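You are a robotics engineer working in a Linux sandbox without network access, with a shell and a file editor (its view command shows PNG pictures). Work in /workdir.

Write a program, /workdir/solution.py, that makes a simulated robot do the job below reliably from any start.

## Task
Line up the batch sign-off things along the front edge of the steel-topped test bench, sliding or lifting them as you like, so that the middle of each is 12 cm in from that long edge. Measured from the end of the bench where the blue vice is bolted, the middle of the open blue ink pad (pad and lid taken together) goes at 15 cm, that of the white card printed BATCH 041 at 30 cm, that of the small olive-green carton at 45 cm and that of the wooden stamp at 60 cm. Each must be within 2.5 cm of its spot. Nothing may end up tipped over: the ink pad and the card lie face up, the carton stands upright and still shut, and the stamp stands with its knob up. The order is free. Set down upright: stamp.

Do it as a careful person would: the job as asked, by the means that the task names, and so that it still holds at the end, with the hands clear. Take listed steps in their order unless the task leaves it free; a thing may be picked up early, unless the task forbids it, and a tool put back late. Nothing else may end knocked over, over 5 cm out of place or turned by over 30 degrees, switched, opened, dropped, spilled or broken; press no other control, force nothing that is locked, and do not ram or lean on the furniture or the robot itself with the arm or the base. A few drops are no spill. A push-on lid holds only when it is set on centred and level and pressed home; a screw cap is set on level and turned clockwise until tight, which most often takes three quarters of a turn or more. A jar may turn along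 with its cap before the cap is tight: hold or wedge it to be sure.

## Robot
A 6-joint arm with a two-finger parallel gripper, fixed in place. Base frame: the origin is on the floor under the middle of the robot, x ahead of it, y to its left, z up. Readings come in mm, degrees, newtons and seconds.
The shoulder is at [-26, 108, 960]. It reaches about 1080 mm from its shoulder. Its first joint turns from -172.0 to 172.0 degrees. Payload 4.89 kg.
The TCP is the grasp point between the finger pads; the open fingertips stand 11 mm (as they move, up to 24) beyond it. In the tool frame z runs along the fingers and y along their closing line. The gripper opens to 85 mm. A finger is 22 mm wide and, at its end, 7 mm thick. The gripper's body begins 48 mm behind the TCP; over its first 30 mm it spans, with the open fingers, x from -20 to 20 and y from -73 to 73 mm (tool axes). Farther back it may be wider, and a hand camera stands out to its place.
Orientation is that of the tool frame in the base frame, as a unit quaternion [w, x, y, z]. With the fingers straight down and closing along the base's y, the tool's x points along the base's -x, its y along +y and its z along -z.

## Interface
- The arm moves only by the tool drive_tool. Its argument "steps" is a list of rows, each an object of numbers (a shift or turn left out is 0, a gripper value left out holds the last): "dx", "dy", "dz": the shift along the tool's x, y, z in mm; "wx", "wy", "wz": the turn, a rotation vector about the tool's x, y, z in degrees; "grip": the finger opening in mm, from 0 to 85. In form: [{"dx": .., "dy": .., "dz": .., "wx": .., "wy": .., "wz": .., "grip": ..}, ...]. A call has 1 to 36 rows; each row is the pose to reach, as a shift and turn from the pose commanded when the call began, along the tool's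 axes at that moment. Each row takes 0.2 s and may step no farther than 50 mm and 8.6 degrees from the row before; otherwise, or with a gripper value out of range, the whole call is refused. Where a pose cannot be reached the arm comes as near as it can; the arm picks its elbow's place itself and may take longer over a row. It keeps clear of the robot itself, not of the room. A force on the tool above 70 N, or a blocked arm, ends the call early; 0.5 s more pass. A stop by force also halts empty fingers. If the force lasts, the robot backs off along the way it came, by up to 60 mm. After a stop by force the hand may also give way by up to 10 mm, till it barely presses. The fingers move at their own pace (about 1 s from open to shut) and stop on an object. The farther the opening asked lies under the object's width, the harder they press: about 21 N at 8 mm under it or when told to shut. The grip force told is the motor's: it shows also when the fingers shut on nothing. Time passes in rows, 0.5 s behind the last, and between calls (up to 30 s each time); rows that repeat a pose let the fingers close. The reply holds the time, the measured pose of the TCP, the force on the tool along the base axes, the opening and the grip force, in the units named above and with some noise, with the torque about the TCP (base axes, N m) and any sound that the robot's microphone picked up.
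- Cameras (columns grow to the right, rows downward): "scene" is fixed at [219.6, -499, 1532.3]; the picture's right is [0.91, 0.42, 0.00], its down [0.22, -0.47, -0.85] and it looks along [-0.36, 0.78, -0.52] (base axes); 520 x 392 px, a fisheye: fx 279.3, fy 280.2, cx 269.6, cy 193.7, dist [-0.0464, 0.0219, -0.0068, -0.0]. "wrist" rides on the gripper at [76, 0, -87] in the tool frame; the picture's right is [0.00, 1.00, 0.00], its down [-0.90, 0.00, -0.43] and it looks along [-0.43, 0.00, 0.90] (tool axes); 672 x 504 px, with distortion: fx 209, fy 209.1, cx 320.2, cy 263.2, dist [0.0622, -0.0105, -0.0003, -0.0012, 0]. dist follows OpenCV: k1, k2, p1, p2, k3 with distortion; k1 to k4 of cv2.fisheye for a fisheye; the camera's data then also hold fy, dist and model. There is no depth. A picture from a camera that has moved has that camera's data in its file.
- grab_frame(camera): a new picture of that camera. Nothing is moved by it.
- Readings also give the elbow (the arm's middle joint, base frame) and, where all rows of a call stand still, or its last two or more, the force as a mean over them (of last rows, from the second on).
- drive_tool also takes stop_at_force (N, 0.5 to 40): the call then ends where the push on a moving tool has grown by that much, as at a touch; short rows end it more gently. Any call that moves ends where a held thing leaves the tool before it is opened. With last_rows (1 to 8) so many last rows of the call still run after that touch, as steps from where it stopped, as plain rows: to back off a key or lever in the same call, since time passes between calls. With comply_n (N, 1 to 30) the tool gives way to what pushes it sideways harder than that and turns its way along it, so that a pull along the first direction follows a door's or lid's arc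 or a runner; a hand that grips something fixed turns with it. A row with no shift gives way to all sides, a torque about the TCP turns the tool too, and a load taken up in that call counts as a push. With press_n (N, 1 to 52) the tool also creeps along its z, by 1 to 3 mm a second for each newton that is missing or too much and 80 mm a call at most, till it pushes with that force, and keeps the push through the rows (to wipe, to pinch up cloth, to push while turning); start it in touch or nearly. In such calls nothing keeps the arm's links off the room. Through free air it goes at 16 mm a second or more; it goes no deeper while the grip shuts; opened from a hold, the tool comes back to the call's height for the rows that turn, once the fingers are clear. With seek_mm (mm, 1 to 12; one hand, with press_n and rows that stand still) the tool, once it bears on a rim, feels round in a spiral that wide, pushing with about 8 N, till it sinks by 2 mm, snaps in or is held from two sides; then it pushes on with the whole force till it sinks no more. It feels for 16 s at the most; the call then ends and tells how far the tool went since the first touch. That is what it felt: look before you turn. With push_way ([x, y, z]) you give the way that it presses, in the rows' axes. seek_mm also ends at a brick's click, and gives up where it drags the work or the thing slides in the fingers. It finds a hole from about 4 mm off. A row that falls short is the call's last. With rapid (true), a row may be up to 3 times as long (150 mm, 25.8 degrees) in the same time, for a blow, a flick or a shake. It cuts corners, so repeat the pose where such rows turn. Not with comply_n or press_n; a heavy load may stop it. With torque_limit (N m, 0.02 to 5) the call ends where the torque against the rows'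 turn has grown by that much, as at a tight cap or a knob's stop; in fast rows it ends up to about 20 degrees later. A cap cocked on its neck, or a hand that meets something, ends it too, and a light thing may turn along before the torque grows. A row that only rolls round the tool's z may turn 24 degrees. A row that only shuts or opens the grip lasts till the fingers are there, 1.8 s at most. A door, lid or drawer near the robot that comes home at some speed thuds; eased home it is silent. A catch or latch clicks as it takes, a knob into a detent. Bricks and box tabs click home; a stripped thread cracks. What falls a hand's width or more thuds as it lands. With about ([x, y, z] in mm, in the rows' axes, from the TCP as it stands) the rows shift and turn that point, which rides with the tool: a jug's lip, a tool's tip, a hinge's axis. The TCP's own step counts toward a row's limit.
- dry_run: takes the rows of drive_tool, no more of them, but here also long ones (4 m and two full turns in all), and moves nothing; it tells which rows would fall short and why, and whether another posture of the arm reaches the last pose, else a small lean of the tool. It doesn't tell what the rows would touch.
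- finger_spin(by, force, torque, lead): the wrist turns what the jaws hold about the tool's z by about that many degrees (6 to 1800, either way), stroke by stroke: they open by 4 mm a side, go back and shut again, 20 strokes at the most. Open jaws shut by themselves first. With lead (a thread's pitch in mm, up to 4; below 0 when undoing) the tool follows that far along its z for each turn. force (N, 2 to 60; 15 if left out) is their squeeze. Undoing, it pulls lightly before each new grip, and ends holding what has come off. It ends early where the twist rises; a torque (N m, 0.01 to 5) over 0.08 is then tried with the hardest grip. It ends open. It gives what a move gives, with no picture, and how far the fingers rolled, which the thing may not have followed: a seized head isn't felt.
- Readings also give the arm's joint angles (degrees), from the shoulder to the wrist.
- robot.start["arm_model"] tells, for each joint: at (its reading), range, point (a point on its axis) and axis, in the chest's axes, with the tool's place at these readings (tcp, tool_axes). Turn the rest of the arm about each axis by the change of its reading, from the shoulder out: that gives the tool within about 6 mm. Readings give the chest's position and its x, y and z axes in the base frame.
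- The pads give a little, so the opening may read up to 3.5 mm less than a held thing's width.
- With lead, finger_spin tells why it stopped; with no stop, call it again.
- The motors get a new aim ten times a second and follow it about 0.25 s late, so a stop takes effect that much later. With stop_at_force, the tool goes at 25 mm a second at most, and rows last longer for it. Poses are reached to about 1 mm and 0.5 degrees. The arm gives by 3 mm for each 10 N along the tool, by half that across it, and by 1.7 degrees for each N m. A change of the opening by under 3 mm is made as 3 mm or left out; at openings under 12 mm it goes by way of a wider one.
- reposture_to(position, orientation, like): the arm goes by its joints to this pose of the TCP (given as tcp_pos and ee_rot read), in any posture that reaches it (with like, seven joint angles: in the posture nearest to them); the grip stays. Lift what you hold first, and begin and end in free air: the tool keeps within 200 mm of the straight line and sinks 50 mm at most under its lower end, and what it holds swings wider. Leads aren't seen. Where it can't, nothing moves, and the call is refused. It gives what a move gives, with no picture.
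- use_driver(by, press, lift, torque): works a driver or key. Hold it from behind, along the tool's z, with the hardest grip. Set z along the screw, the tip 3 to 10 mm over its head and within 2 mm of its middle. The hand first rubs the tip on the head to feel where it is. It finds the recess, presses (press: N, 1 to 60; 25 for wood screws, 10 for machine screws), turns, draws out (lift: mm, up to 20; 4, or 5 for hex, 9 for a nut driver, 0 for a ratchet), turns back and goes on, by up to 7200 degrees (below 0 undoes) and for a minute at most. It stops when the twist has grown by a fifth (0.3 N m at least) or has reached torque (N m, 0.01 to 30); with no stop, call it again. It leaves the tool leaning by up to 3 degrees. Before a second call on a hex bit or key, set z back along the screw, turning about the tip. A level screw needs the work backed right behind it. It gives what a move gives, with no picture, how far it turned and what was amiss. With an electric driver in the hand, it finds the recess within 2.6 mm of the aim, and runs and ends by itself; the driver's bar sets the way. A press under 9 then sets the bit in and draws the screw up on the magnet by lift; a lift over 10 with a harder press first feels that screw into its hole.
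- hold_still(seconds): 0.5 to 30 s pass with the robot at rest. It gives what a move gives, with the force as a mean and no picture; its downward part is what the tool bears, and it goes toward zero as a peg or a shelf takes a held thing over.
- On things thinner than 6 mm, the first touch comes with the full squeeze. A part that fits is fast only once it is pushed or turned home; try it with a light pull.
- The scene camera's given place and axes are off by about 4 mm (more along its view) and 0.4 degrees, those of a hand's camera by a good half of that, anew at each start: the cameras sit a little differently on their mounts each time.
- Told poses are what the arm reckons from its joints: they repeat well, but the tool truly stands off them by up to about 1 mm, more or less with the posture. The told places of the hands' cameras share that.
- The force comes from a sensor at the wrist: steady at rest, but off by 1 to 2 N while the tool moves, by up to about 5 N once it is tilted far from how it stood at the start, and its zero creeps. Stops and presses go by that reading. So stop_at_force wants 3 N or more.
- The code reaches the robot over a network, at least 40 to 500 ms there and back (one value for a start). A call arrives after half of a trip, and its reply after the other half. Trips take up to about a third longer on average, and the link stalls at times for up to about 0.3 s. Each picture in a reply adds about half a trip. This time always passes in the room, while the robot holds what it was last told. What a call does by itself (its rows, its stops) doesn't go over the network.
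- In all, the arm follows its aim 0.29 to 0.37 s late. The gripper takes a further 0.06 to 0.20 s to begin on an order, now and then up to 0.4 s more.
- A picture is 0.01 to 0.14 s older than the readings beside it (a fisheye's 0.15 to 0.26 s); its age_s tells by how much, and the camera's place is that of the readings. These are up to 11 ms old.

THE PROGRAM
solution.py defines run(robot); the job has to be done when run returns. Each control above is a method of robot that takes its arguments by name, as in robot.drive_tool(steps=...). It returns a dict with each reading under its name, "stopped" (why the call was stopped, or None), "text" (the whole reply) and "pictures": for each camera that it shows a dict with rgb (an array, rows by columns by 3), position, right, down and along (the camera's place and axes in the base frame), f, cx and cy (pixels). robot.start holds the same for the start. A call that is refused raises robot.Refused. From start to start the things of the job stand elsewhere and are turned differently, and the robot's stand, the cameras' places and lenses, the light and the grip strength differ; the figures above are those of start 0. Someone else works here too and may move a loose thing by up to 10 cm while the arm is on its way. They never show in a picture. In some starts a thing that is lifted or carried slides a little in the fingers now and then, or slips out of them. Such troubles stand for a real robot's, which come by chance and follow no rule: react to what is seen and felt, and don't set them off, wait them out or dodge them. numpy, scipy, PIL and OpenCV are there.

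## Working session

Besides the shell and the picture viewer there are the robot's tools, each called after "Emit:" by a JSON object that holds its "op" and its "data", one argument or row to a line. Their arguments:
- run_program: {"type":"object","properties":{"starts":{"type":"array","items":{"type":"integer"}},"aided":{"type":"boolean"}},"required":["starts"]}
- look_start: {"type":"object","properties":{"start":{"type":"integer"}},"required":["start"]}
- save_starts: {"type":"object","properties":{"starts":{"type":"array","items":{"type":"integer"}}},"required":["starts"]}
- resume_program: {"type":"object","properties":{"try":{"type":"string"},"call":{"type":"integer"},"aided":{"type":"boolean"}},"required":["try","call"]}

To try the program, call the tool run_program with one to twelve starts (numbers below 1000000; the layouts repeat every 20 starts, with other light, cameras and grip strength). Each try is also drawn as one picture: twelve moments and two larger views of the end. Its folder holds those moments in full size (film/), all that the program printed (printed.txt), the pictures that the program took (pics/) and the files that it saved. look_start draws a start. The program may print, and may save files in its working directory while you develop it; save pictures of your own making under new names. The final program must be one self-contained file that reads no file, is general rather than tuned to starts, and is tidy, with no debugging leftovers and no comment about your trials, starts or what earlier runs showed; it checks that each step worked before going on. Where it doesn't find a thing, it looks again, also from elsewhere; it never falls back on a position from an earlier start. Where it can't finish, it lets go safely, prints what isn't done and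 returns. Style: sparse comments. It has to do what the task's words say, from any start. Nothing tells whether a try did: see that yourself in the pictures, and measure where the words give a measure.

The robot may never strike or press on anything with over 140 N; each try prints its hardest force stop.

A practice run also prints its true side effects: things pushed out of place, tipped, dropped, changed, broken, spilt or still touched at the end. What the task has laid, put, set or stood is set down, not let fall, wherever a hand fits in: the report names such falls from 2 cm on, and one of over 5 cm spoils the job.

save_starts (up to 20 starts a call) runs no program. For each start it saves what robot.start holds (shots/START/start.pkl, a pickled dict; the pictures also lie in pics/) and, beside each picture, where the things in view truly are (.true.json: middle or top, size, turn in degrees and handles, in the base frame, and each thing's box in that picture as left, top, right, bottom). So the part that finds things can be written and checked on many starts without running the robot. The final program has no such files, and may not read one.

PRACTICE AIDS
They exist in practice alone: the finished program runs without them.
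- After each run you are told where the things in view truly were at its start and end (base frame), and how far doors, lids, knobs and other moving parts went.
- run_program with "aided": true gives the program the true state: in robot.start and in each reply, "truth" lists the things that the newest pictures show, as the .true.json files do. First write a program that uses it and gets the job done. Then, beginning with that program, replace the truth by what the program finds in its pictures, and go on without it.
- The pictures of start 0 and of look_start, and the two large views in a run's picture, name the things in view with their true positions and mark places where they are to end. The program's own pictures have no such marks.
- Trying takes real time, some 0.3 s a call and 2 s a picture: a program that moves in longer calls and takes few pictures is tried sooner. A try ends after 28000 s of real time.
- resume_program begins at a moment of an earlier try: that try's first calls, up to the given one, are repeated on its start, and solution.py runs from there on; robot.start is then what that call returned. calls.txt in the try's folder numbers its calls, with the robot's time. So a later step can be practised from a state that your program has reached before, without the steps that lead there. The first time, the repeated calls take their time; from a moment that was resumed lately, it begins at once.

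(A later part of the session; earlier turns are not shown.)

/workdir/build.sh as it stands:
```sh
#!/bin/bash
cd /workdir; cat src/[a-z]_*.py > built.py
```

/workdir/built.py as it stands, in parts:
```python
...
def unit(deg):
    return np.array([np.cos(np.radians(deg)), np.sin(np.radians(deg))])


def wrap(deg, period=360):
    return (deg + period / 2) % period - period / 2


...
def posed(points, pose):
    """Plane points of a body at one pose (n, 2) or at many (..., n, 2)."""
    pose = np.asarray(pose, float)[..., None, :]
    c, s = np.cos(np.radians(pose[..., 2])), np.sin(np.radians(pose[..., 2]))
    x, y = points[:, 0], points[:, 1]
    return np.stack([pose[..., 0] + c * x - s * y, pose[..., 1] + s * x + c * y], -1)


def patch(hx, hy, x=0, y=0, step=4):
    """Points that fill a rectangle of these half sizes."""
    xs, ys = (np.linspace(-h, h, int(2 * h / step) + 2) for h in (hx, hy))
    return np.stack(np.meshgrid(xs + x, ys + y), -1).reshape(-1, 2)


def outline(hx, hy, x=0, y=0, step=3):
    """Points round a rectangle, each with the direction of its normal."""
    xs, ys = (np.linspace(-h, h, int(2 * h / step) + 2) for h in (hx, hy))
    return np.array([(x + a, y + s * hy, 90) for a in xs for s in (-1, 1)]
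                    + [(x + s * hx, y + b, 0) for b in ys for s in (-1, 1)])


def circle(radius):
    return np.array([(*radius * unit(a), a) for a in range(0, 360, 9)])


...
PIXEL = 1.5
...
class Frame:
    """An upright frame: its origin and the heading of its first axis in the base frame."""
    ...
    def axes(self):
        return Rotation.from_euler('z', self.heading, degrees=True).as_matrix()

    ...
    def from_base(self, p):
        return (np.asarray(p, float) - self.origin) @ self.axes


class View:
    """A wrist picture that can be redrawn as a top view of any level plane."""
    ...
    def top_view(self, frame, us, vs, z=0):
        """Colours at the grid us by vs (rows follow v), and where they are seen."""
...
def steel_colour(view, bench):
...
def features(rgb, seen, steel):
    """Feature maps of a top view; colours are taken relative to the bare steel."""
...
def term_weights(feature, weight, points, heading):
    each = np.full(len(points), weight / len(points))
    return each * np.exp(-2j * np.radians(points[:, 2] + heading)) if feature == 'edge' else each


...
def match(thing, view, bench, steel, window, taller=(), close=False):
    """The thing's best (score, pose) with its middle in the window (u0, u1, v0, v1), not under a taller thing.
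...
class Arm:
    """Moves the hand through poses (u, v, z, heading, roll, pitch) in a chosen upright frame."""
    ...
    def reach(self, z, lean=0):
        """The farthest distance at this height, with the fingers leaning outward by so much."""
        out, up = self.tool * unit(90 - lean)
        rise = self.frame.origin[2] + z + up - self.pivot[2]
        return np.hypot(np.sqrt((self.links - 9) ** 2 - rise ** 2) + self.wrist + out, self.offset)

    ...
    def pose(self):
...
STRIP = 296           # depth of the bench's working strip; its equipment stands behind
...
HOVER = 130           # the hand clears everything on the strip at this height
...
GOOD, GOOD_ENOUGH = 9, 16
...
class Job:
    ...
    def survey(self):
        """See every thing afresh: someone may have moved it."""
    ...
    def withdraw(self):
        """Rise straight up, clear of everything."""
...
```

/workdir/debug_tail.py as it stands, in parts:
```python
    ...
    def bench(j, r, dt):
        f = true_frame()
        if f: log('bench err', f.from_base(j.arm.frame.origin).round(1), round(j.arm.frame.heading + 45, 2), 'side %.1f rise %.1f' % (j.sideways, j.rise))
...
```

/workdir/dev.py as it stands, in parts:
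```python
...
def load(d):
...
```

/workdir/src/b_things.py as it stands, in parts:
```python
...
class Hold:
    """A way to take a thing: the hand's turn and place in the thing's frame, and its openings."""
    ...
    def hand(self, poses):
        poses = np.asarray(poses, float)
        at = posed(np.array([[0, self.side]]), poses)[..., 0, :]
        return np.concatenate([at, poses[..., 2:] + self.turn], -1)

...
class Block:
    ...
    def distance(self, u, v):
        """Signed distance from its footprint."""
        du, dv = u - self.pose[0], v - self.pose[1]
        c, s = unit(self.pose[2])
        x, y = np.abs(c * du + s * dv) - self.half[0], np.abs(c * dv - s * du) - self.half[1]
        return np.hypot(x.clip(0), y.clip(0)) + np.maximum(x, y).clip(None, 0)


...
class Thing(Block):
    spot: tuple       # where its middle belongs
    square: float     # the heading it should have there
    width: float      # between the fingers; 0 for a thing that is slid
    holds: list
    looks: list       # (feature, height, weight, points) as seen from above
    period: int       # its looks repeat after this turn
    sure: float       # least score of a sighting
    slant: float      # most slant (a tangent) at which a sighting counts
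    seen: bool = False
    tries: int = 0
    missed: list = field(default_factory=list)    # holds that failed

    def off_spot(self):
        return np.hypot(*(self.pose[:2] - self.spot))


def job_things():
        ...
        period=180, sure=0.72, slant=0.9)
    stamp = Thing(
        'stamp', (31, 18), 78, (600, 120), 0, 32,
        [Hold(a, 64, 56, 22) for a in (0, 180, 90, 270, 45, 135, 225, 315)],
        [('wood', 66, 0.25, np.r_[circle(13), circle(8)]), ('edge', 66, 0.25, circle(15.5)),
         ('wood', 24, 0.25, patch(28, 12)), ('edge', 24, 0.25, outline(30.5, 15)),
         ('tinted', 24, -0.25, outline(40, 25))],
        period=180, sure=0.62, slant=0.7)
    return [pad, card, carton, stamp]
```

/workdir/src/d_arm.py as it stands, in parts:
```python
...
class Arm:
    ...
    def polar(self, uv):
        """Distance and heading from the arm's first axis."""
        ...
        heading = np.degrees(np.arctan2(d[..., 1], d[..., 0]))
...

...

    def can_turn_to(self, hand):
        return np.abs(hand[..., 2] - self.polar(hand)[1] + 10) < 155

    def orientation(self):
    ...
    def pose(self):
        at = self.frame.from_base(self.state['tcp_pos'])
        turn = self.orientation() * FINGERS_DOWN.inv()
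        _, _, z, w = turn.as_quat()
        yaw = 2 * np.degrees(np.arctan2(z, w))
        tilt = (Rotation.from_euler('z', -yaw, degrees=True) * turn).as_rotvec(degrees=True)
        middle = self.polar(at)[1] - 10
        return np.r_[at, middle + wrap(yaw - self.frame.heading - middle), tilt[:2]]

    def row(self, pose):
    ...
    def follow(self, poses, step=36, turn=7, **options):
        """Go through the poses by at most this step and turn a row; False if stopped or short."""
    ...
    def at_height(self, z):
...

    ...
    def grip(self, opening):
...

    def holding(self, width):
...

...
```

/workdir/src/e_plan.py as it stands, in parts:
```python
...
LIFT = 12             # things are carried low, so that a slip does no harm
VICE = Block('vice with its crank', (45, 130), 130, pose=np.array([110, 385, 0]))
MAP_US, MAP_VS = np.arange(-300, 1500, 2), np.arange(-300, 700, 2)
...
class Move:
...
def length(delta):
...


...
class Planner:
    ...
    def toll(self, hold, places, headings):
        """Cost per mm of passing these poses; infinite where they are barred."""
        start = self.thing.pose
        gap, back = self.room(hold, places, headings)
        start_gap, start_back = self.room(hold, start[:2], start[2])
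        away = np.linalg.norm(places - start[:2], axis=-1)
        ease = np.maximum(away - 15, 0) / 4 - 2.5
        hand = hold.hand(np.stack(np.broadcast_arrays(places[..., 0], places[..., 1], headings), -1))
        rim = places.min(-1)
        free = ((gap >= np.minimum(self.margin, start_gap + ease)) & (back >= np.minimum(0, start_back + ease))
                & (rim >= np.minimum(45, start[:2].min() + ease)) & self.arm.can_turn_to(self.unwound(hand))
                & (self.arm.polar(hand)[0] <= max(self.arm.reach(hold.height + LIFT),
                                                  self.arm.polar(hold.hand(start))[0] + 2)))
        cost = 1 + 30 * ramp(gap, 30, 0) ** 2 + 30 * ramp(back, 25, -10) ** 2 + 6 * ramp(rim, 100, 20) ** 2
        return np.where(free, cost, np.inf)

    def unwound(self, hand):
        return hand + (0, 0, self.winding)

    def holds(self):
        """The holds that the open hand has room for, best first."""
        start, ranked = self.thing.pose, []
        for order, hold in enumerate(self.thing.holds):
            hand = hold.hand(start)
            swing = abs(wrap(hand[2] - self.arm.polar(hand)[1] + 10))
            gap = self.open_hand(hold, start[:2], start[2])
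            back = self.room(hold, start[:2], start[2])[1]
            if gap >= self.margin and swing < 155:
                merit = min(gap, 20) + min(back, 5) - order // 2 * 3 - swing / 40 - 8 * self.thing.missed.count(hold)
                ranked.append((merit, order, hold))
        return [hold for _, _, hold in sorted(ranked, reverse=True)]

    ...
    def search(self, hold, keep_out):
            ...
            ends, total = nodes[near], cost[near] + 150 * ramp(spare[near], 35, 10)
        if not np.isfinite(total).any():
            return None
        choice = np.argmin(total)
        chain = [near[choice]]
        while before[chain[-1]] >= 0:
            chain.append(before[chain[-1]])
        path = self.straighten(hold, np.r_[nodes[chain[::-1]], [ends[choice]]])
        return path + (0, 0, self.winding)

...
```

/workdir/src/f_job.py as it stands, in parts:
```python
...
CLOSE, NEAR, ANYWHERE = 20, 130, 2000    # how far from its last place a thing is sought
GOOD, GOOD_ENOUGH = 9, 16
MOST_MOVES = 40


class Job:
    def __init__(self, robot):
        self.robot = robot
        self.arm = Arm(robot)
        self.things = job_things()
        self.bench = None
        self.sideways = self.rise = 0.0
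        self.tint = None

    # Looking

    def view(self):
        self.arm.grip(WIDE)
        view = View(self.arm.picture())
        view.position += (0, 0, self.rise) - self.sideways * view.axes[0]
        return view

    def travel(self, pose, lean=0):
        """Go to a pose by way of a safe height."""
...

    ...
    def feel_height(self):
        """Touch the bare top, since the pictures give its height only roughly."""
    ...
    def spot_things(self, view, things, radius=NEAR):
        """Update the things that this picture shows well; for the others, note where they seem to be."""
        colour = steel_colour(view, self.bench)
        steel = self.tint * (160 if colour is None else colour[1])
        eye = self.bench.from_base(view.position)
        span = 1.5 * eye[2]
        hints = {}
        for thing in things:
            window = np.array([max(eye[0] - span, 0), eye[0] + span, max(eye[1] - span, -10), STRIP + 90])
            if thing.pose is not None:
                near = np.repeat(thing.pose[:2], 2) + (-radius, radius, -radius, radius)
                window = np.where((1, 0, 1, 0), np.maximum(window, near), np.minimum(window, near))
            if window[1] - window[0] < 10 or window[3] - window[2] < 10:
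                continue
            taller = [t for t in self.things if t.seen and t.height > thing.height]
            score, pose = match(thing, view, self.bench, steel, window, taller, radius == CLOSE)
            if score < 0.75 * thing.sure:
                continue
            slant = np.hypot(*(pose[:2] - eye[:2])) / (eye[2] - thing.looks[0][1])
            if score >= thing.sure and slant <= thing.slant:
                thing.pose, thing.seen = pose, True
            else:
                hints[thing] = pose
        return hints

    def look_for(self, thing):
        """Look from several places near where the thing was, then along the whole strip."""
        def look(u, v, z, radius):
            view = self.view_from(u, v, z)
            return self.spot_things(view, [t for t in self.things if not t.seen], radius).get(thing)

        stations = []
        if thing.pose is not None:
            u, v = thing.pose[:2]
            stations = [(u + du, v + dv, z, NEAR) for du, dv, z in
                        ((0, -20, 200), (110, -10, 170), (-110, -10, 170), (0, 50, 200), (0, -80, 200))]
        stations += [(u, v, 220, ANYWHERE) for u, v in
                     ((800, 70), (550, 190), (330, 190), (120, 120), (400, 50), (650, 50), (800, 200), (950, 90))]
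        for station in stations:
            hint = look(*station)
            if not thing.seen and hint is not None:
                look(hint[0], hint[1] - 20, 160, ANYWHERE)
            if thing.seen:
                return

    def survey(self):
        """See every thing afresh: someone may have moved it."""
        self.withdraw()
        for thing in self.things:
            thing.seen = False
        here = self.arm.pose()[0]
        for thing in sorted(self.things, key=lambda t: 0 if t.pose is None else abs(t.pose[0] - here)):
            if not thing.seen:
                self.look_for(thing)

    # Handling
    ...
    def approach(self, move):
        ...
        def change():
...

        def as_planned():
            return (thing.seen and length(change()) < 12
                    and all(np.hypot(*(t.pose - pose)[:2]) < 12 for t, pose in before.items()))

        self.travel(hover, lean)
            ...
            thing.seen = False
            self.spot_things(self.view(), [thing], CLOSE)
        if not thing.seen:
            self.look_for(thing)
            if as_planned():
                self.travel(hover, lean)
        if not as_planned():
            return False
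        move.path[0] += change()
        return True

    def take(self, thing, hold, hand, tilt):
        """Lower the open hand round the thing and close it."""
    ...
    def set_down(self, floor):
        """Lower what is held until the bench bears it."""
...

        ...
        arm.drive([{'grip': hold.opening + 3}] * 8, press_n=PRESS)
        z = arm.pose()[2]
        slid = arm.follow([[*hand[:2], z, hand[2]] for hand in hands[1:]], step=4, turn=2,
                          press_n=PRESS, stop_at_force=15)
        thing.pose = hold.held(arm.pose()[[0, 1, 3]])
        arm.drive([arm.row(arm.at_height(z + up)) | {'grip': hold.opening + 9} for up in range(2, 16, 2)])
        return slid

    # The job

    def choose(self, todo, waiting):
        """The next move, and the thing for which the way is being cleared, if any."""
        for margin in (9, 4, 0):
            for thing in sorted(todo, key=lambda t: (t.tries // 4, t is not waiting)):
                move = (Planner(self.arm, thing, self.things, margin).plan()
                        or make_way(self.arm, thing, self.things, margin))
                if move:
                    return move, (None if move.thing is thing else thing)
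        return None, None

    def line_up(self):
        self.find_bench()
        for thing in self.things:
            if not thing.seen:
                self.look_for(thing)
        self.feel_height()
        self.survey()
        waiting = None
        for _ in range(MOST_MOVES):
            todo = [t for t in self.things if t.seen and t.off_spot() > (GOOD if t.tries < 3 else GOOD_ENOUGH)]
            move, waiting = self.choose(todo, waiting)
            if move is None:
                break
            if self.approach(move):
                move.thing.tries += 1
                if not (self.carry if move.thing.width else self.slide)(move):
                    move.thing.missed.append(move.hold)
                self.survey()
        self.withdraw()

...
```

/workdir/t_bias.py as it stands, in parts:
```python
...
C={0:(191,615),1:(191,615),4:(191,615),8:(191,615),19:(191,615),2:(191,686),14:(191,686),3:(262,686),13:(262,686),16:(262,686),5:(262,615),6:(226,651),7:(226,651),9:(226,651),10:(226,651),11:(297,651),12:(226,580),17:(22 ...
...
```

View /workdir/view/card.png

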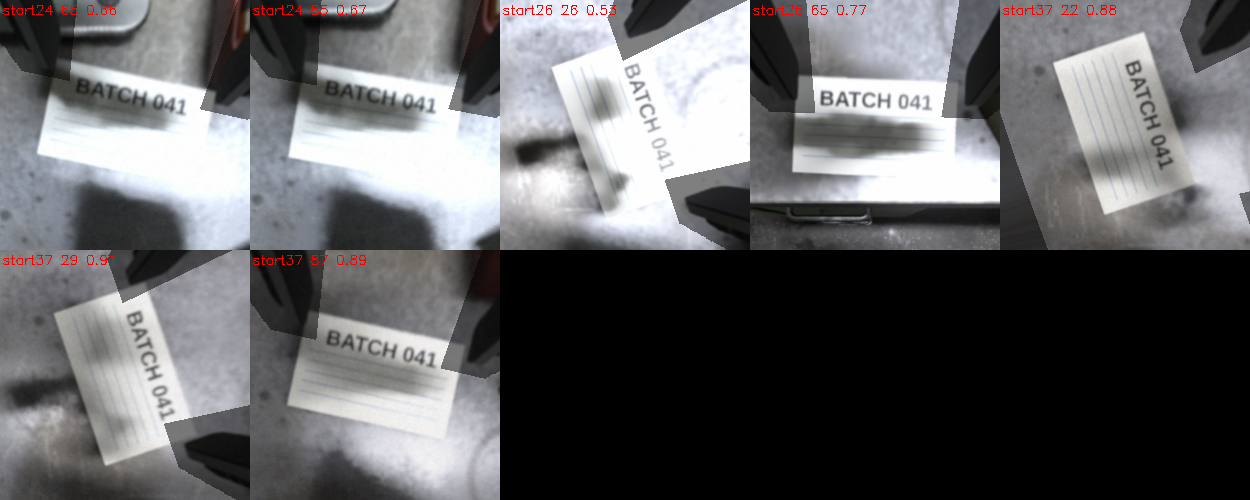

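```bash
cd /workdir && cp -r src src_v1 && python3 - <<'E'
import re
p='src/b_things.py'
s=open(p).read()
s=s.replace("""    slant: float      # most slant (a tangent) at which a sighting counts
    seen: bool = False
""","""    slant: float      # most slant (a tangent) at which a sighting counts
    fallen: bool = False
    twin: 'Thing' = None    # the same thing in another posture; only one of the two has a pose
    seen: bool = False
""")
s=s.replace("""    def off_spot(self):
        return np.hypot(*(self.pose[:2] - self.spot))
""","""    def found(self):
        return self.seen or (self.twin is not None and self.twin.seen)

    def sighted(self, pose):
        self.pose, self.seen = pose, True
        if self.twin:
            self.twin.pose, self.twin.seen = None, False

    def off_spot(self):
        return np.hypot(*(self.pose[:2] - self.spot))

    def misplaced(self):
        if self.fallen:
            return self.off_spot() > 25 or abs(wrap(self.pose[2] - self.square, 180)) > 15
        return self.off_spot() > (GOOD if self.tries < 3 else GOOD_ENOUGH)
""")
s=s.replace("""    return [pad, card, carton, stamp]
""","""    # Lying on its side, with its y axis toward the knob; its spot is where there is room to stand it up.
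    knob = circle(15.5)
    stamp.twin = Thing(
        'stamp', (31, 40), 32, (690, 110), 90, 32, [Hold(a, 28, 56, 22, side=23) for a in (90, 270)],
        [('wood', 22, 0.35, np.r_[circle(11), circle(6)] + (0, 23, 0)), ('wood', 20, 0.15, patch(3, 9, 0, -3)),
         ('edge', 16, 0.2, knob[knob[:, 1] > -6] + (0, 23, 0)), ('edge', 31, 0.3, outline(31, 9, 0, -28)),
         ('tinted', 16, -0.3, np.r_[patch(6, 9, -24), patch(6, 9, 24)])],
        period=360, sure=0.68, slant=0.6, fallen=True, twin=stamp)
    return [pad, card, carton, stamp, stamp.twin]
""")
s="GOOD, GOOD_ENOUGH = 9, 16    # mm from a thing's spot\n\n\n"+s
open(p,'w').write(s)
E
cat > t_fall.py <<'E'
from t_bias import *
def one(d):
    out=[]
    n=int(d.split('start')[-1]); fr=Frame(np.r_[C[n%20],820.],-45)
    for call,poses,seen,cam,png,o,h,side,rise,tint in pickle.load(open(d+'/pics.pkl','rb')):
        p=poses['stamp']
        if tint is None or p is None: continue
        v=View(cam|{'rgb':cv2.imdecode(png,1)}); v.position+=(0,0,rise+0.9)-side*v.axes[0]
        c=steel_colour(v,fr); steel=tint*(160 if c is None else c[1])
        eye=fr.from_base(v.position); span=.7*eye[2]
        w=np.array([max(eye[0]-span,0),eye[0]+span,max(eye[1]-span,-10),min(eye[1]+span,STRIP+90)])
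        r=[]
        for t in job_things()[3:]:
            s,q=match(t,v,fr,steel,w)
            sl=9 if q is None else np.hypot(*(q[:2]-eye[:2]))/(eye[2]-t.looks[0][1])
            r+=[s,sl,999 if q is None else np.hypot(*(q[:2]-p[:2])),0 if q is None else wrap(q[2]-p[2],180)]
        out.append((d,call,eye[2],p[3],np.hypot(*(p[:2]-eye[:2]))/(eye[2]-22),*r))
    return out
if __name__=='__main__':
    with Pool() as p: R=sum(p.map(one,[d for g in sys.argv[1].split(',') for d in glob.glob(g)]),[])
    f=lambda r:print(r[0][5:],r[1],'z%d tilt%d sl%.2f | up %.2f sl%.2f e%.0f a%.0f | fallen %.2f sl%.2f e%.0f a%.0f'%r[2:])
    print(len(R),'pictures; false fallen:')
    for r in sorted([r for r in R if r[3]<45 and r[10]<.7],key=lambda r:-r[9])[:12]: f(r)
    print('truly fallen:')
    for r in [r for r in R if r[3]>45 and r[4]<.8][:60]: f(r)
E
./build.sh; nproc; time python3 t_fall.py 'runs/01[234]_*'
```

```text
2
731 pictures; false fallen:
013_start31 87 z288 tilt0 sl0.20 | up 0.76 sl0.23 e3 a-0 | fallen 0.71 sl0.17 e15 a52
013_start31 123 z285 tilt0 sl0.19 | up 0.77 sl0.22 e3 a0 | fallen 0.69 sl0.16 e14 a52
012_start13 22 z286 tilt0 sl0.11 | up 0.82 sl0.11 e4 a0 | fallen 0.69 sl0.19 e21 a53
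013_start31 22 z286 tilt0 sl0.19 | up 0.77 sl0.22 e3 a0 | fallen 0.69 sl0.16 e14 a52
012_start13 47 z287 tilt0 sl0.10 | up 0.82 sl0.11 e4 a-0 | fallen 0.69 sl0.18 e22 a54
013_start31 58 z285 tilt0 sl0.19 | up 0.77 sl0.22 e3 a0 | fallen 0.68 sl0.16 e14 a53
013_start31 105 z286 tilt0 sl0.19 | up 0.77 sl0.22 e3 a-1 | fallen 0.68 sl0.16 e14 a51
013_start26 22 z282 tilt0 sl0.09 | up 0.82 sl0.09 e4 a-0 | fallen 0.68 sl0.17 e21 a53
013_start26 139 z282 tilt0 sl0.09 | up 0.82 sl0.09 e4 a0 | fallen 0.68 sl0.17 e21 a52
014_start26 22 z282 tilt0 sl0.09 | up 0.82 sl0.09 e4 a-0 | fallen 0.68 sl0.17 e21 a53
013_start26 40 z281 tilt0 sl0.09 | up 0.83 sl0.09 e4 a-0 | fallen 0.68 sl0.17 e21 a52
013_start26 159 z283 tilt0 sl0.09 | up 0.83 sl0.09 e4 a0 | fallen 0.68 sl0.17 e21 a53
truly fallen:
014_start26 113 z282 tilt89 sl0.30 | up 0.00 sl9.00 e999 a0 | fallen 0.83 sl0.28 e7 a-1
014_start26 115 z252 tilt89 sl0.46 | up 0.00 sl9.00 e999 a0 | fallen 0.85 sl0.45 e6 a1
014_start26 117 z253 tilt89 sl0.65 | up 0.00 sl9.00 e999 a0 | fallen 0.77 sl0.64 e6 a-1
014_start26 119 z282 tilt89 sl0.10 | up 0.00 sl9.00 e999 a0 | fallen 0.89 sl0.10 e7 a-0
014_start26 121 z281 tilt89 sl0.53 | up 0.00 sl9.00 e999 a0 | fallen 0.78 sl0.51 e5 a-1
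014_start26 123 z301 tilt89 sl0.73 | up 0.00 sl9.00 e999 a0 | fallen 0.81 sl0.72 e6 a1
014_start26 125 z303 tilt89 sl0.28 | up 0.00 sl9.00 e999 a0 | fallen 0.88 sl0.28 e7 a-0
014_start26 133 z301 tilt89 sl0.45 | up 0.55 sl0.50 e11 a-79 | fallen 0.83 sl0.43 e6 a-0
014_start26 135 z242 tilt89 sl0.13 | up 0.59 sl0.18 e7 a-82 | fallen 0.88 sl0.10 e6 a-0
014_start26 137 z302 tilt89 sl0.50 | up 0.00 sl9.00 e999 a0 | fallen 0.85 sl0.50 e7 a-0
real	1m25.584s
user	2m35.186s
sys	0m1.611s
```

```bash
cd /workdir && python3 - <<'E'
import pickle, numpy as np
from built import *
class R: start=pickle.load(open('shots/0/start.pkl','rb'))
a=Arm(R); print(a.pivot,a.offset,a.links,a.wrist,a.tool, a.reach(28),a.reach(130))
m=R.start['arm_model']; print(m['range'])
E
```

```text
[ 60.1   0.  960.3] 133.95589 817.0483498166432 99.94835988017216 242.08007209959328 537.0866201217779 667.5479914397663
[[-170.0, 170.0], [-95.0, 112.0], [0.0, 0.0], [2.0, 164.0], [-66.0, 273.0], [-170.0, 170.0], [-175.0, 175.0]]
```

```bash
cd /workdir && python3 - <<'E'
p='src/b_things.py'
s=open(p).read()
s=s.replace("""('tinted', 16, -0.3, np.r_[patch(6, 9, -24), patch(6, 9, 24)])],""","""('wood', 16, -1.0, np.r_[patch(6, 7, -21, -1), patch(6, 7, 21, -1)])],""")
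open(p,'w').write(s)

p='src/f_job.py'
s=open(p).read()
s=s.replace("GOOD, GOOD_ENOUGH = 9, 16\n","")
s=s.replace("""        hints = {}
""","""        hints, scores = {}, {}
""")
s=s.replace("""            if score < 0.75 * thing.sure:
                continue
""","""            scores[thing] = score
            if score < max(0.75 * thing.sure, scores.get(thing.twin, 0)):
                continue
""")
s=s.replace("""                thing.pose, thing.seen = pose, True
""","""                thing.sighted(pose)
""")
s=s.replace("""            return self.spot_things(view, [t for t in self.things if not t.seen], radius).get(thing)
""","""            hints = self.spot_things(view, [t for t in self.things if not t.found()], radius)
            return hints.get(thing, hints.get(thing.twin))
""")
s=s.replace("""            if not thing.seen and hint is not None:
                look(hint[0], hint[1] - 20, 160, ANYWHERE)
            if thing.seen:
                return
""","""            if not thing.found() and hint is not None:
                look(hint[0], hint[1] - 20, 160, ANYWHERE)
            if thing.found():
                return
""")
s=s.replace("""        for thing in sorted(self.things, key=lambda t: 0 if t.pose is None else abs(t.pose[0] - here)):
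            if not thing.seen:
                self.look_for(thing)
""","""        for thing in sorted(self.present(), key=lambda t: 0 if t.pose is None else abs(t.pose[0] - here)):
            if not thing.found():
                self.look_for(thing)
""")
s=s.replace("""    # Looking
""","""    def present(self):
        \"\"\"The things, each in the posture in which it was last seen.\"\"\"
        gone = [t.twin for t in self.things if t.twin and t.pose is not None]
        return [t for t in self.things if t not in gone and not (t.fallen and t.pose is None)]

    # Looking
""")
s=s.replace("""            return (thing.seen and length(change()) < 12
                    and all(np.hypot(*(t.pose - pose)[:2]) < 12 for t, pose in before.items()))
""","""            return (all(t.pose is not None and np.hypot(*(t.pose - pose)[:2]) < 12 for t, pose in before.items())
                    and thing.seen and length(change()) < 12)
""")
a=s.index("        thing.seen = False\n        self.spot_things(self.view(), list(before))")
b=s.index("        move.path[0] += change()")
s=s[:a]+"""        for things, radius in ((list(before), NEAR), ([thing], CLOSE)):
            if radius == CLOSE:
                arm.follow([arm.at_height(max(thing.height + 24, 65))], step=6, stop_at_force=4)
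            thing.seen = False
            self.spot_things(self.view(), things, radius)
            if not thing.seen:
                self.look_for(thing)
                if as_planned():
                    self.travel(hover, lean)
            if not as_planned():
                return False
"""+s[b:]
s=s.replace("""    # The job
""","""    def stand_up(self, move):
        \"\"\"Take the fallen stamp's knob with the hand leaning one way, and set it down leaning the other.\"\"\"
        arm, thing, hold = self.arm, move.thing, move.hold
        u, v, heading = hold.hand(move.path[0])
        taken = self.take(thing, hold, (u, v, heading), (0, 45))
        if taken:
            knob = np.array([thing.half[1] + hold.side, hold.height])    # the grip, from the foot's lower edge
            arm.follow([[u, v, LIFT + knob @ unit(90 - a), heading, 0, 45 - a] for a in range(0, 91, 15)],
                       step=6, turn=5)
            if arm.holding(thing.width):
                self.set_down(knob @ unit(45 + arm.pose()[5]))
        arm.grip(hold.opening)
        return taken

    # The job
""")
s=s.replace("""        return None, None

""","""        return self.righting(), None

    def righting(self):
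        \"\"\"The move that stands the stamp up, if it lies ready for that with room for the leaning hand.\"\"\"
        stamp = next((t for t in self.things if t.fallen and t.seen and not t.misplaced()), None)
        if stamp is None or any(t.distance(*stamp.pose[:2]) < 2 * t.height
                                for t in self.things if t.seen and t is not stamp):
            return None
        return Move(stamp, KNOB_ASLANT, stamp.pose[None] + (0, 0, self.arm.winding(KNOB_ASLANT.hand(stamp.pose))))

""")
s=s.replace("""        for thing in self.things:
            if not thing.seen:
                self.look_for(thing)
        self.feel_height()
""","""        for thing in self.present():
            if not thing.found():
                self.look_for(thing)
        self.feel_height()
""")
s=s.replace("""            todo = [t for t in self.things if t.seen and t.off_spot() > (GOOD if t.tries < 3 else GOOD_ENOUGH)]
            move, waiting = self.choose(todo, waiting)
""","""            move, waiting = self.choose([t for t in self.things if t.seen and t.misplaced()], waiting)
""")
s=s.replace("""                if not (self.carry if move.thing.width else self.slide)(move):
""","""                act = self.stand_up if move.hold is KNOB_ASLANT else self.carry if move.thing.width else self.slide
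                if not act(move):
""")
s=s.replace("""        for thing in self.things:
            if not thing.seen:
                print(f'Not done: the {thing.name} was not seen standing right on the bench.')
""","""        for thing in self.present():
            if not thing.seen:
                print(f'Not done: the {thing.name} was not seen standing right on the bench.')
            elif thing.fallen:
                print(f'Not done: the {thing.name} lies on its side.')
""")
s=s.replace("MOST_MOVES = 40\n","MOST_MOVES = 40\nKNOB_ASLANT = Hold(90, 28, 56, 22, side=31)\n")
open(p,'w').write(s)

p='src/d_arm.py'
s=open(p).read()
s=s.replace("""    def can_turn_to(self, hand):
        return np.abs(hand[..., 2] - self.polar(hand)[1] + 10) < 155
""","""    def swing(self, hand):
        \"\"\"How far the wrist is turned from the middle of its range.\"\"\"
        return hand[..., 2] - self.polar(hand)[1] + 10

    def winding(self, hand):
        \"\"\"The whole turns that bring the hand's heading into the wrist's range.\"\"\"
        return wrap(self.swing(hand)) - self.swing(hand)
""")
s=s.replace("""        middle = self.polar(at)[1] - 10
        return np.r_[at, middle + wrap(yaw - self.frame.heading - middle), tilt[:2]]
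""","""        heading = yaw - self.frame.heading
        return np.r_[at, heading + self.winding(np.r_[at[:2], heading]), tilt[:2]]
""")
open(p,'w').write(s)

p='src/e_plan.py'
s=open(p).read()
s=s.replace("""                & (rim >= np.minimum(45, start[:2].min() + ease)) & self.arm.can_turn_to(self.unwound(hand))
""","""                & (rim >= np.minimum(45, start[:2].min() + ease))
                & (np.abs(self.arm.swing(hand) + self.arm.winding(hold.hand(start))) < MOST_SWING)
""")
s=s.replace("""    def unwound(self, hand):
        return hand + (0, 0, self.winding)

""","")
s=s.replace("""            hand = hold.hand(start)
            swing = abs(wrap(hand[2] - self.arm.polar(hand)[1] + 10))
""","""            swing = abs(wrap(self.arm.swing(hold.hand(start))))
""")
s=s.replace("swing < 155","swing < MOST_SWING")
s=s.replace("""        hand = hold.hand(start)
        middle = self.arm.polar(hand)[1] - 10
        self.winding = middle + wrap(hand[2] - middle) - hand[2]
""","")
s=s.replace("return path + (0, 0, self.winding)","return path + (0, 0, self.arm.winding(hold.hand(start)))")
s=s.replace("VICE = Block","MOST_SWING = 155\nVICE = Block")
open(p,'w').write(s)
E
./build.sh; python3 t_fall.py 'runs/01[34]_*'; cat t_plan2.py | head -50
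```

```text
353 pictures; false fallen:
013_start11 61 z289 tilt0 sl0.19 | up 0.71 sl0.22 e4 a-2 | fallen 0.66 sl0.15 e15 a46
013_start11 90 z287 tilt0 sl0.19 | up 0.72 sl0.22 e4 a-2 | fallen 0.66 sl0.15 e15 a46
013_start11 43 z287 tilt0 sl0.20 | up 0.71 sl0.22 e4 a-2 | fallen 0.66 sl0.15 e15 a45
013_start26 22 z282 tilt0 sl0.09 | up 0.82 sl0.09 e4 a-0 | fallen 0.66 sl0.17 e21 a52
013_start26 40 z281 tilt0 sl0.09 | up 0.83 sl0.09 e4 a-0 | fallen 0.65 sl0.17 e21 a52
013_start11 22 z286 tilt0 sl0.20 | up 0.70 sl0.22 e4 a-2 | fallen 0.65 sl0.15 e16 a46
014_start26 22 z282 tilt0 sl0.09 | up 0.82 sl0.09 e4 a-0 | fallen 0.65 sl0.17 e21 a51
013_start32 10 z304 tilt0 sl0.21 | up 0.76 sl0.25 e2 a3 | fallen 0.65 sl0.27 e28 a49
013_start26 177 z282 tilt0 sl0.09 | up 0.83 sl0.09 e4 a0 | fallen 0.65 sl0.17 e21 a52
013_start26 139 z282 tilt0 sl0.09 | up 0.82 sl0.09 e4 a0 | fallen 0.65 sl0.17 e21 a51
013_start11 126 z287 tilt0 sl0.19 | up 0.72 sl0.22 e4 a-1 | fallen 0.64 sl0.15 e15 a47
014_start26 98 z283 tilt0 sl0.09 | up 0.82 sl0.09 e4 a0 | fallen 0.64 sl0.17 e21 a51
truly fallen:
014_start26 113 z282 tilt89 sl0.30 | up 0.00 sl9.00 e999 a0 | fallen 0.83 sl0.28 e7 a-1
014_start26 115 z252 tilt89 sl0.46 | up 0.00 sl9.00 e999 a0 | fallen 0.85 sl0.45 e6 a0
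014_start26 117 z253 tilt89 sl0.65 | up 0.00 sl9.00 e999 a0 | fallen 0.77 sl0.64 e6 a-1
014_start26 119 z282 tilt89 sl0.10 | up 0.00 sl9.00 e999 a0 | fallen 0.89 sl0.10 e7 a-0
014_start26 121 z281 tilt89 sl0.53 | up 0.00 sl9.00 e999 a0 | fallen 0.78 sl0.51 e5 a-1
014_start26 123 z301 tilt89 sl0.73 | up 0.00 sl9.00 e999 a0 | fallen 0.81 sl0.72 e6 a1
014_start26 125 z303 tilt89 sl0.28 | up 0.00 sl9.00 e999 a0 | fallen 0.88 sl0.28 e7 a-0
014_start26 133 z301 tilt89 sl0.45 | up 0.55 sl0.50 e11 a-79 | fallen 0.83 sl0.43 e6 a-0
014_start26 135 z242 tilt89 sl0.13 | up 0.59 sl0.18 e7 a-82 | fallen 0.88 sl0.10 e6 a-0
014_start26 137 z302 tilt89 sl0.50 | up 0.00 sl9.00 e999 a0 | fallen 0.85 sl0.50 e7 a-0
import json, glob, sys
from multiprocessing import Pool
from t_plan import *
names = [('ink pad', 180), ('batch card', 90), ('small carton', 90), ('rubber stamp', 0)]
C={0:(191,615),1:(191,615),4:(191,615),8:(191,615),19:(191,615),2:(191,686),14:(191,686),3:(262,686),13:(262,686),16:(262,686),5:(262,615),6:(226,651),7:(226,651),9:(226,651),10:(226,651),11:(297,651),12:(226,580),17:(226,580),15:(156,650),18:(226,721)}
def layout(n):
    T={}
    for f in glob.glob(f'shots/{n}/pics/*.true.json'):
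        t=json.load(open(f))
        for x in (t if isinstance(t,list) else t.get('things',t)): T[x['name']]=x
    fr=Frame(np.r_[C[n],820.],-45)
    return [np.r_[fr.from_base(T[k]['centre'])[:2], wrap(T[k]['yaw']+a+45)] for k,a in names]
def one(a):
    n,seed=a
    try: P=layout(n)
    except KeyError as e: return n,seed,None,['missing '+str(e)]
    if seed:
        rng=np.random.default_rng(seed*100+n); th=job_things()
        for _ in range(200):
            Q=[p.copy() for p in P]; i=rng.integers(4) if seed%2 else 0
            Q[i]+=np.r_[rng.uniform(40,100)*unit(rng.uniform(0,360)),rng.uniform(-12,12)]
            for t,p in zip(th,Q): t.pose=p
            o=posed(outline(*th[i].half)[:,:2],Q[i])
            if o[:,1].max()<298 and Q[i][1]>25 and all(t.distance(*o.T).min()>3 and th[i].distance(*t.pose[:2])>0 for t in th if t is not th[i]): P=Q; break
    return n,seed,np.round(P).astype(int).tolist(),sim(P,C[n],False)
if __name__=='__main__':
    import collections
    with Pool() as p: R=p.map(one,[(n,s) for s in range(int(sys.argv[1]),int(sys.argv[2])) for n in range(20)])
    for r in R:
        if len(r[3])>6 or r[3][-1] in('STUCK','LOOP'): print(*r[:3],' '.join(x.split()[-1] for x in r[3]))
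    print(collections.Counter(len(r[3]) for r in R))
```

```bash
cd /workdir && cat > t_f2.py <<'E'
from t_bias import *
cases=[('runs/013_start11',[22,61]),('runs/013_start26',[22]),('runs/013_start32',[10]),('runs/012_start13',[22]),('runs/014_start26',[113,115,117,119,121,123,125,133,135])]
tiles=[]
for d,calls in cases:
    n=int(d.split('start')[-1]); fr=Frame(np.r_[C[n%20],820.],-45)
    for call,poses,seen,cam,png,o,h,side,rise,tint in pickle.load(open(d+'/pics.pkl','rb')):
        if call not in calls: continue
        p=poses['stamp']
        v=View(cam|{'rgb':cv2.imdecode(png,1)}); v.position+=(0,0,rise+0.9)-side*v.axes[0]
        c=steel_colour(v,fr); steel=tint*(160 if c is None else c[1])
        t=job_things()[4]
        s,q=match(t,v,fr,steel,np.repeat(p[:2],2)+(-40,40,-40,40))
        us=np.arange(-60,60,PIXEL)+p[0]; vs=np.arange(-60,60,PIXEL)+p[1]
        rgb,sn=v.top_view(fr,us,vs,20); F=features(rgb,sn,steel)
        row=[np.uint8(rgb)]+[np.uint8(np.repeat(np.abs(F[k])[...,None],3,-1)*255) for k in('wood','tinted','edge')]
        row=[cv2.resize(r,None,fx=2,fy=2) for r in row]
        if q is not None:
            T=[]
            for f,z,w,pts in t.looks:
                m=features(*v.top_view(fr,us,vs,z),steel)[f]
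                col,r=((posed(pts,q)-(us[0],vs[0]))/PIXEL).T
                T.append((ndimage.map_coordinates(m,[r,col],order=1)@term_weights(f,1,pts,q[2])).real)
                for a,b in zip(col,r): cv2.circle(row[0],(int(2*a+1),int(2*b+1)),0,(255,0,0) if w>0 else (0,0,255))
            print(d[-7:],call,'%.2f'%s,np.round(T,2),posed((q[:2]-p[:2])[None],(0,0,-q[2])).round(1))
        else: print(d[-7:],call,'none')
        tiles.append(np.hstack(row)[::-1])
cv2.imwrite('view/f2.png',np.vstack([np.hstack(tiles[i:i+2]) for i in range(0,len(tiles)-1,2)])[...,::-1])
E
python3 t_f2.py
```

```text
start11 22 0.66 [1.   0.41 0.79 0.35 0.03] [[  4.  -15.5]]
start11 61 0.66 [1.   0.53 0.79 0.34 0.03] [[  3.3 -14.6]]
start26 22 0.65 [1.   0.31 0.75 0.3  0.06] [[  1.5 -21.3]]
start32 10 0.65 [1.   0.36 0.85 0.01 0.02] [[ 12.7 -25.7]]
start13 22 0.65 [0.98 0.34 0.71 0.25 0.05] [[  1.4 -22.3]]
start26 113 0.84 [1.   1.   0.85 0.54 0.  ] [[ 1.8 -6.2]]
start26 115 0.84 [1.   1.   0.8  0.61 0.  ] [[ 0.4 -6.2]]
start26 117 0.76 [0.99 0.99 0.65 0.46 0.  ] [[ 2.8 -5.8]]
start26 119 0.89 [1.   1.   0.93 0.67 0.  ] [[ 1.  -6.5]]
start26 121 0.79 [0.97 1.   0.79 0.45 0.  ] [[ 1.4 -5.2]]
start26 123 0.80 [0.99 1.   0.7  0.57 0.  ] [[-0.7 -6. ]]
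start26 125 0.88 [1.   1.   0.9  0.65 0.  ] [[ 1.7 -6.7]]
start26 133 0.83 [1.   1.   0.84 0.55 0.  ] [[ 1.3 -6. ]]
start26 135 0.88 [1.   1.   0.93 0.64 0.  ] [[ 0.8 -6. ]]
```

View /workdir/view/f2.png

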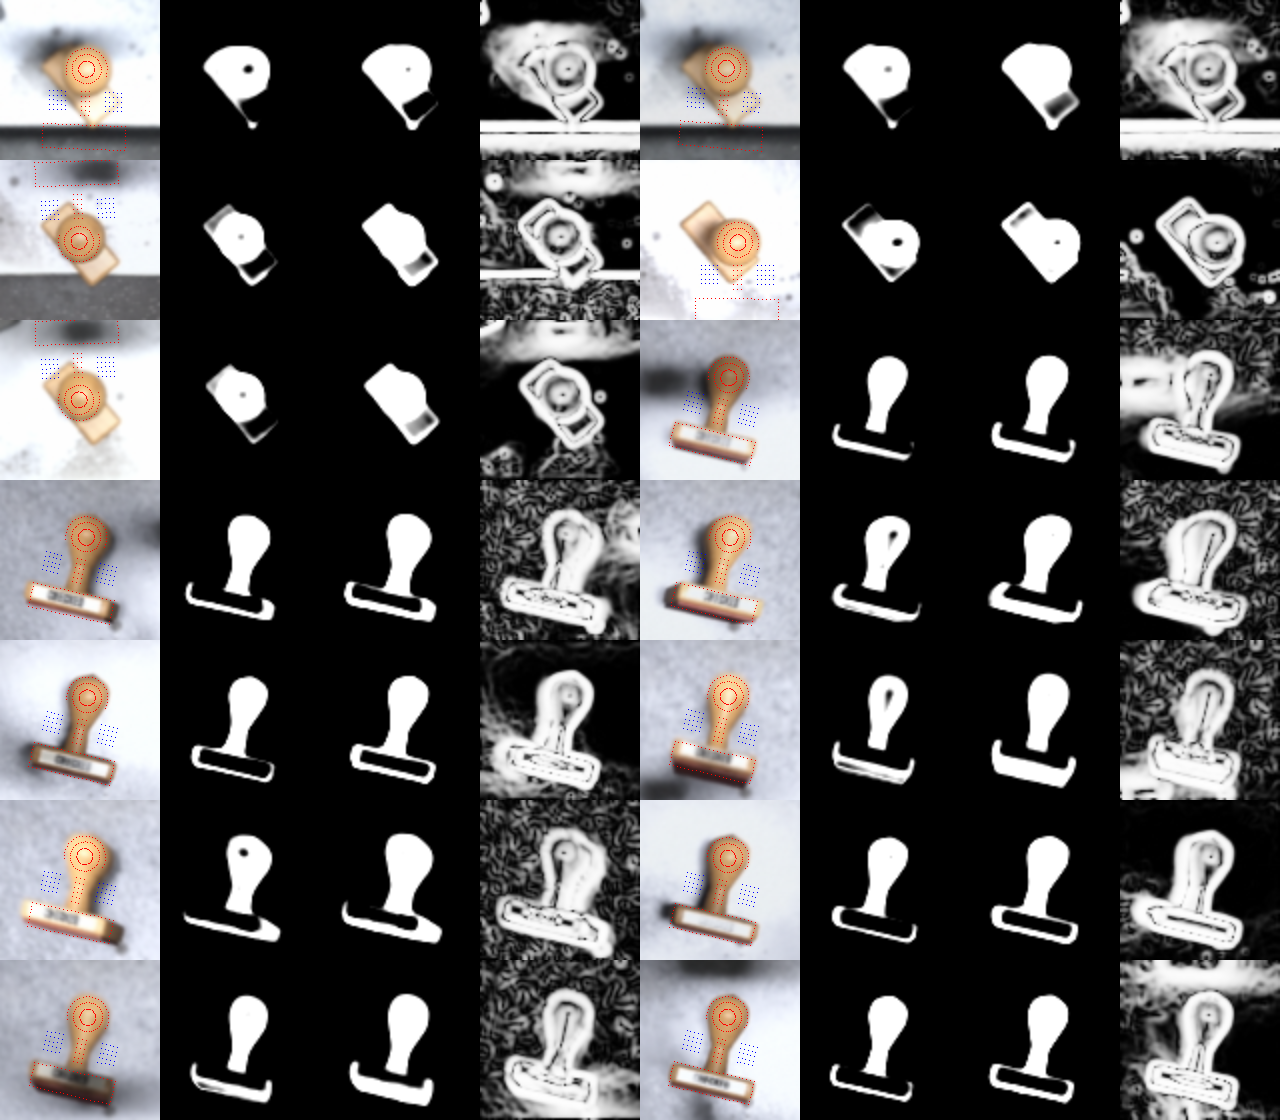

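```bash
cd /workdir && python3 - <<'E'
p='src/b_things.py'
s=open(p).read()
a=s.index("    knob = circle(15.5)\n"); b=s.index("    return [pad, card, carton, stamp, stamp.twin]")
s=s[:a]+"""    knob, foot = circle(15.5), outline(29.5, 8.5, 0, -28.5)
    stamp.twin = Thing(
        'stamp', (31, 40), 32, (690, 110), 90, 32, [Hold(a, 28, 56, 22, side=23) for a in (90, 270)],
        [('wood', 22, 0.2, np.r_[circle(11), circle(6)] + (0, 23, 0)), ('wood', 20, 0.15, patch(3, 9, 0, -3)),
         ('edge', 16, 0.2, knob[knob[:, 1] > -6] + (0, 23, 0)), ('edge', 31, 0.25, outline(31, 9, 0, -28)),
         ('tinted', 28, 0.2, foot[foot[:, 1] < -22]),
         ('wood', 16, -1.0, np.r_[patch(6, 7, -21, -1), patch(6, 7, 21, -1)])],
        period=360, sure=0.66, slant=0.6, fallen=True, twin=stamp)
"""+s[b:]
open(p,'w').write(s)
E
./build.sh; python3 t_fall.py 'runs/01[34]_*'
cat > tip_tail.py <<'E'

# practice only: the stamp is knocked over first
_feel = Job.feel_height
def feel_and_tip(self):
    _feel(self)
    arm = self.arm; stamp = self.things[3]
    rng = np.random.default_rng(int(abs(self.bench.origin[0] * 1000)) % 100000)
    self.survey()
    p = stamp.pose
    def room(side):
        at = p[:2] + side * 70 * unit(p[2] + 90)
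        return min(at[1] - 20, STRIP - at[1], *(t.distance(*at) - 30 for t in self.things[:3] if t.pose is not None))
    side = max((-1, 1), key=lambda s: min(room(s), 30) + rng.uniform(0, 5))
    d = side * unit(p[2] + 90)
    hand = np.r_[p[:2] - 42 * d, p[2] + 90]
    if abs(wrap(arm.swing(hand))) > 90: hand[2] += 180
    hand[2] += arm.winding(hand)
    self.travel([*hand[:2], HOVER, hand[2]])
    arm.grip(0)
    arm.follow([[*hand[:2], 78, hand[2]]], step=10)
    arm.follow([[*(hand[:2] + 70 * d), 70, hand[2]]], step=25)
    self.withdraw()
Job.feel_height = feel_and_tip
E
cat built.py tip_tail.py debug_tail.py > solution.py
```

```text
353 pictures; false fallen:
truly fallen:
014_start26 113 z282 tilt89 sl0.30 | up 0.00 sl9.00 e999 a0 | fallen 0.80 sl0.28 e6 a-1
014_start26 115 z252 tilt89 sl0.46 | up 0.00 sl9.00 e999 a0 | fallen 0.80 sl0.45 e4 a2
014_start26 117 z253 tilt89 sl0.65 | up 0.00 sl9.00 e999 a0 | fallen 0.77 sl0.64 e6 a-1
014_start26 119 z282 tilt89 sl0.10 | up 0.00 sl9.00 e999 a0 | fallen 0.83 sl0.10 e4 a-0
014_start26 121 z281 tilt89 sl0.53 | up 0.00 sl9.00 e999 a0 | fallen 0.79 sl0.51 e5 a-1
014_start26 123 z301 tilt89 sl0.73 | up 0.00 sl9.00 e999 a0 | fallen 0.78 sl0.72 e5 a1
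014_start26 125 z303 tilt89 sl0.28 | up 0.00 sl9.00 e999 a0 | fallen 0.82 sl0.28 e4 a-1
014_start26 133 z301 tilt89 sl0.45 | up 0.55 sl0.50 e11 a-79 | fallen 0.83 sl0.43 e6 a-0
014_start26 135 z242 tilt89 sl0.13 | up 0.59 sl0.18 e7 a-82 | fallen 0.83 sl0.11 e4 a-1
014_start26 137 z302 tilt89 sl0.50 | up 0.00 sl9.00 e999 a0 | fallen 0.80 sl0.50 e4 a0
```

Emit:
{"op": "run_program", "data": {
  "starts": [0,11],
  "aided": true
}}

```text
start 0: the program ran to its end; ended at 330 s after 143 calls; force stops 0; side effects: none; picture: runs/015_start0/film.png
truly, at the start (base frame, mm): ink pad middle [756.0, 262.0, 828.0], turned -110.0 degrees; front of the test bench top [884.0, 106.0, 820.0], turned -135.0 degrees; batch card middle [563.0, 535.0, 821.0], turned -115.0 degrees; small carton middle [667.0, 410.0, 861.0], turned -105.0 degrees; rubber stamp middle [795.0, 91.0, 859.0], turned -95.0 degrees; small carton flap middle [668.0, 411.0, 904.0], turned to -0.0 degrees (shut 0.0, open 100.0); vice crank middle [484.0, 753.0, 914.0], turned to 0.0 degrees (shut 0.0, open 2520.0)
truly, at the end (base frame, mm): ink pad middle [382.0, 590.0, 828.0], turned -136.0 degrees; front of the test bench top [884.0, 106.0, 820.0], turned -135.0 degrees; batch card middle [489.0, 488.0, 821.0], turned -135.0 degrees; small carton middle [594.0, 381.0, 861.0], turned -136.0 degrees; rubber stamp middle [700.0, 271.0, 859.0], turned 136.0 degrees; vice crank middle [484.0, 753.0, 914.0], turned to 0.0 degrees (shut 0.0, open 2520.0); vice jaw middle [573.0, 842.0, 874.0], slid to 0.0 (shut 0.0, open 28.0); small carton flap middle [594.0, 382.0, 904.0], turned to -0.0 degrees (shut 0.0, open 100.0); bench scale middle [710.0, 732.0, 829.0], turned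 -45.0 degrees; rejected valve middle [751.0, 557.0, 831.0], turned -40.0 degrees; rejected valve middle [764.0, 530.0, 831.0], turned -37.0 degrees; reject tray middle [774.0, 534.0, 840.0], turned -135.0 degrees; top bench drawer middle [557.0, 570.0, 615.0], slid to 0.0 (shut 0.0, open 380.0)
truly, parts that move: small carton flap turns from 0 (shut) to 100 (open) degrees: -0 at the start, -0 to -0 on the way, -0 at the end; vice crank turns from 0 (shut) to 2520 (open) degrees: 0 at the start, 0 to 0 on the way, 0 at the end; bench scale tare button slides from 0 (shut) to 2 (open) mm: -0 at the start, -0 to -0 on the way, -0 at the end; vice jaw slides from 0 (shut) to 28 (open) mm: 0 at the start, 0 to 0 on the way, 0 at the end; tally button slides from 0 (shut) to 4 (open) mm: -0 at the start, -0 to -0 on the way, -0 at the end; tally zero button slides from 0 (shut) to 4 (open) mm: -0 at the start, -0 to -0 on the way, -0 at the end; top bench drawer slides from 0 (shut) to 380 (open) mm: 0 at the start, 0 to 0 on the way, 0 at the end
The ink pad is in place, 1 mm from its spot.
The batch card is in place, 7 mm from its spot.
The carton is in place, 4 mm from its spot.
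The stamp is in place, 1 mm from its spot.

start 11: the program ran to its end; ended at 378 s after 161 calls; force stops 0; side effects: stamp tipped; picture: runs/015_start11/film.png
truly, at the start (base frame, mm): ink pad middle [855.0, 235.0, 828.0], turned -110.0 degrees; batch card middle [630.0, 455.0, 821.0], turned -115.0 degrees; small carton middle [719.0, 350.0, 861.0], turned -105.0 degrees; rubber stamp middle [906.0, 79.0, 859.0], turned -95.0 degrees
truly, at the end (base frame, mm): ink pad middle [487.0, 622.0, 828.0], turned -135.0 degrees; front of the test bench top [990.0, 142.0, 820.0], turned -135.0 degrees; small carton middle [699.0, 410.0, 861.0], turned -135.0 degrees; rubber stamp middle [862.0, 232.0, 836.0], turned -136.0 degrees; dust cap middle [1058.0, 396.0, 889.0], turned -135.0 degrees; dust cap middle [1092.0, 362.0, 889.0], turned -135.0 degrees; capped sample valve middle [1058.0, 396.0, 862.0], turned -135.0 degrees; capped sample valve middle [1092.0, 362.0, 862.0], turned -135.0 degrees; dust cap middle [1126.0, 328.0, 889.0], turned -135.0 degrees; capped sample valve middle [1126.0, 328.0, 862.0], turned -135.0 degrees; pass tray middle [972.0, 477.0, 840.0], turned -135.0 degrees; passed valve middle [992.0, 467.0, 831.0], turned -46.0 degrees; passed valve middle [969.0, 483.0, 831.0], turned -47.0 degrees; sample valve middle [1089.0, 427.0, 862.0], turned -135.0 degrees; sample valve middle [1123.0, 393.0, 862.0], turned -135.0 degrees; passed valve middle [951.0, 504.0, 831.0], turned -53.0 degrees
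truly, parts that move: small carton flap turns from 0 (shut) to 100 (open) degrees: -0 at the start, -0 to -0 on the way, -0 at the end; vice crank turns from 0 (shut) to 2520 (open) degrees: 0 at the start, 0 to 0 on the way, 0 at the end; bench scale tare button slides from 0 (shut) to 2 (open) mm: -0 at the start, -0 to -0 on the way, -0 at the end; vice jaw slides from 0 (shut) to 28 (open) mm: 0 at the start, 0 to 0 on the way, 0 at the end; tally button slides from 0 (shut) to 4 (open) mm: -0 at the start, -0 to -0 on the way, -0 at the end; tally zero button slides from 0 (shut) to 4 (open) mm: -0 at the start, -0 to -0 on the way, -0 at the end; top bench drawer slides from 0 (shut) to 380 (open) mm: 0 at the start, 0 to 0 on the way, 0 at the end; middle bench drawer slides from 0 (shut) to 380 (open) mm: 0 at the start, 0 to 0 on the way, 0 at the end
Stopped: the hand could not rise.
The ink pad is in place, 3 mm from its spot.
The batch card is in place, 5 mm from its spot.
The carton is in place, 3 mm from its spot.
Not done: the stamp lies on its side.
```

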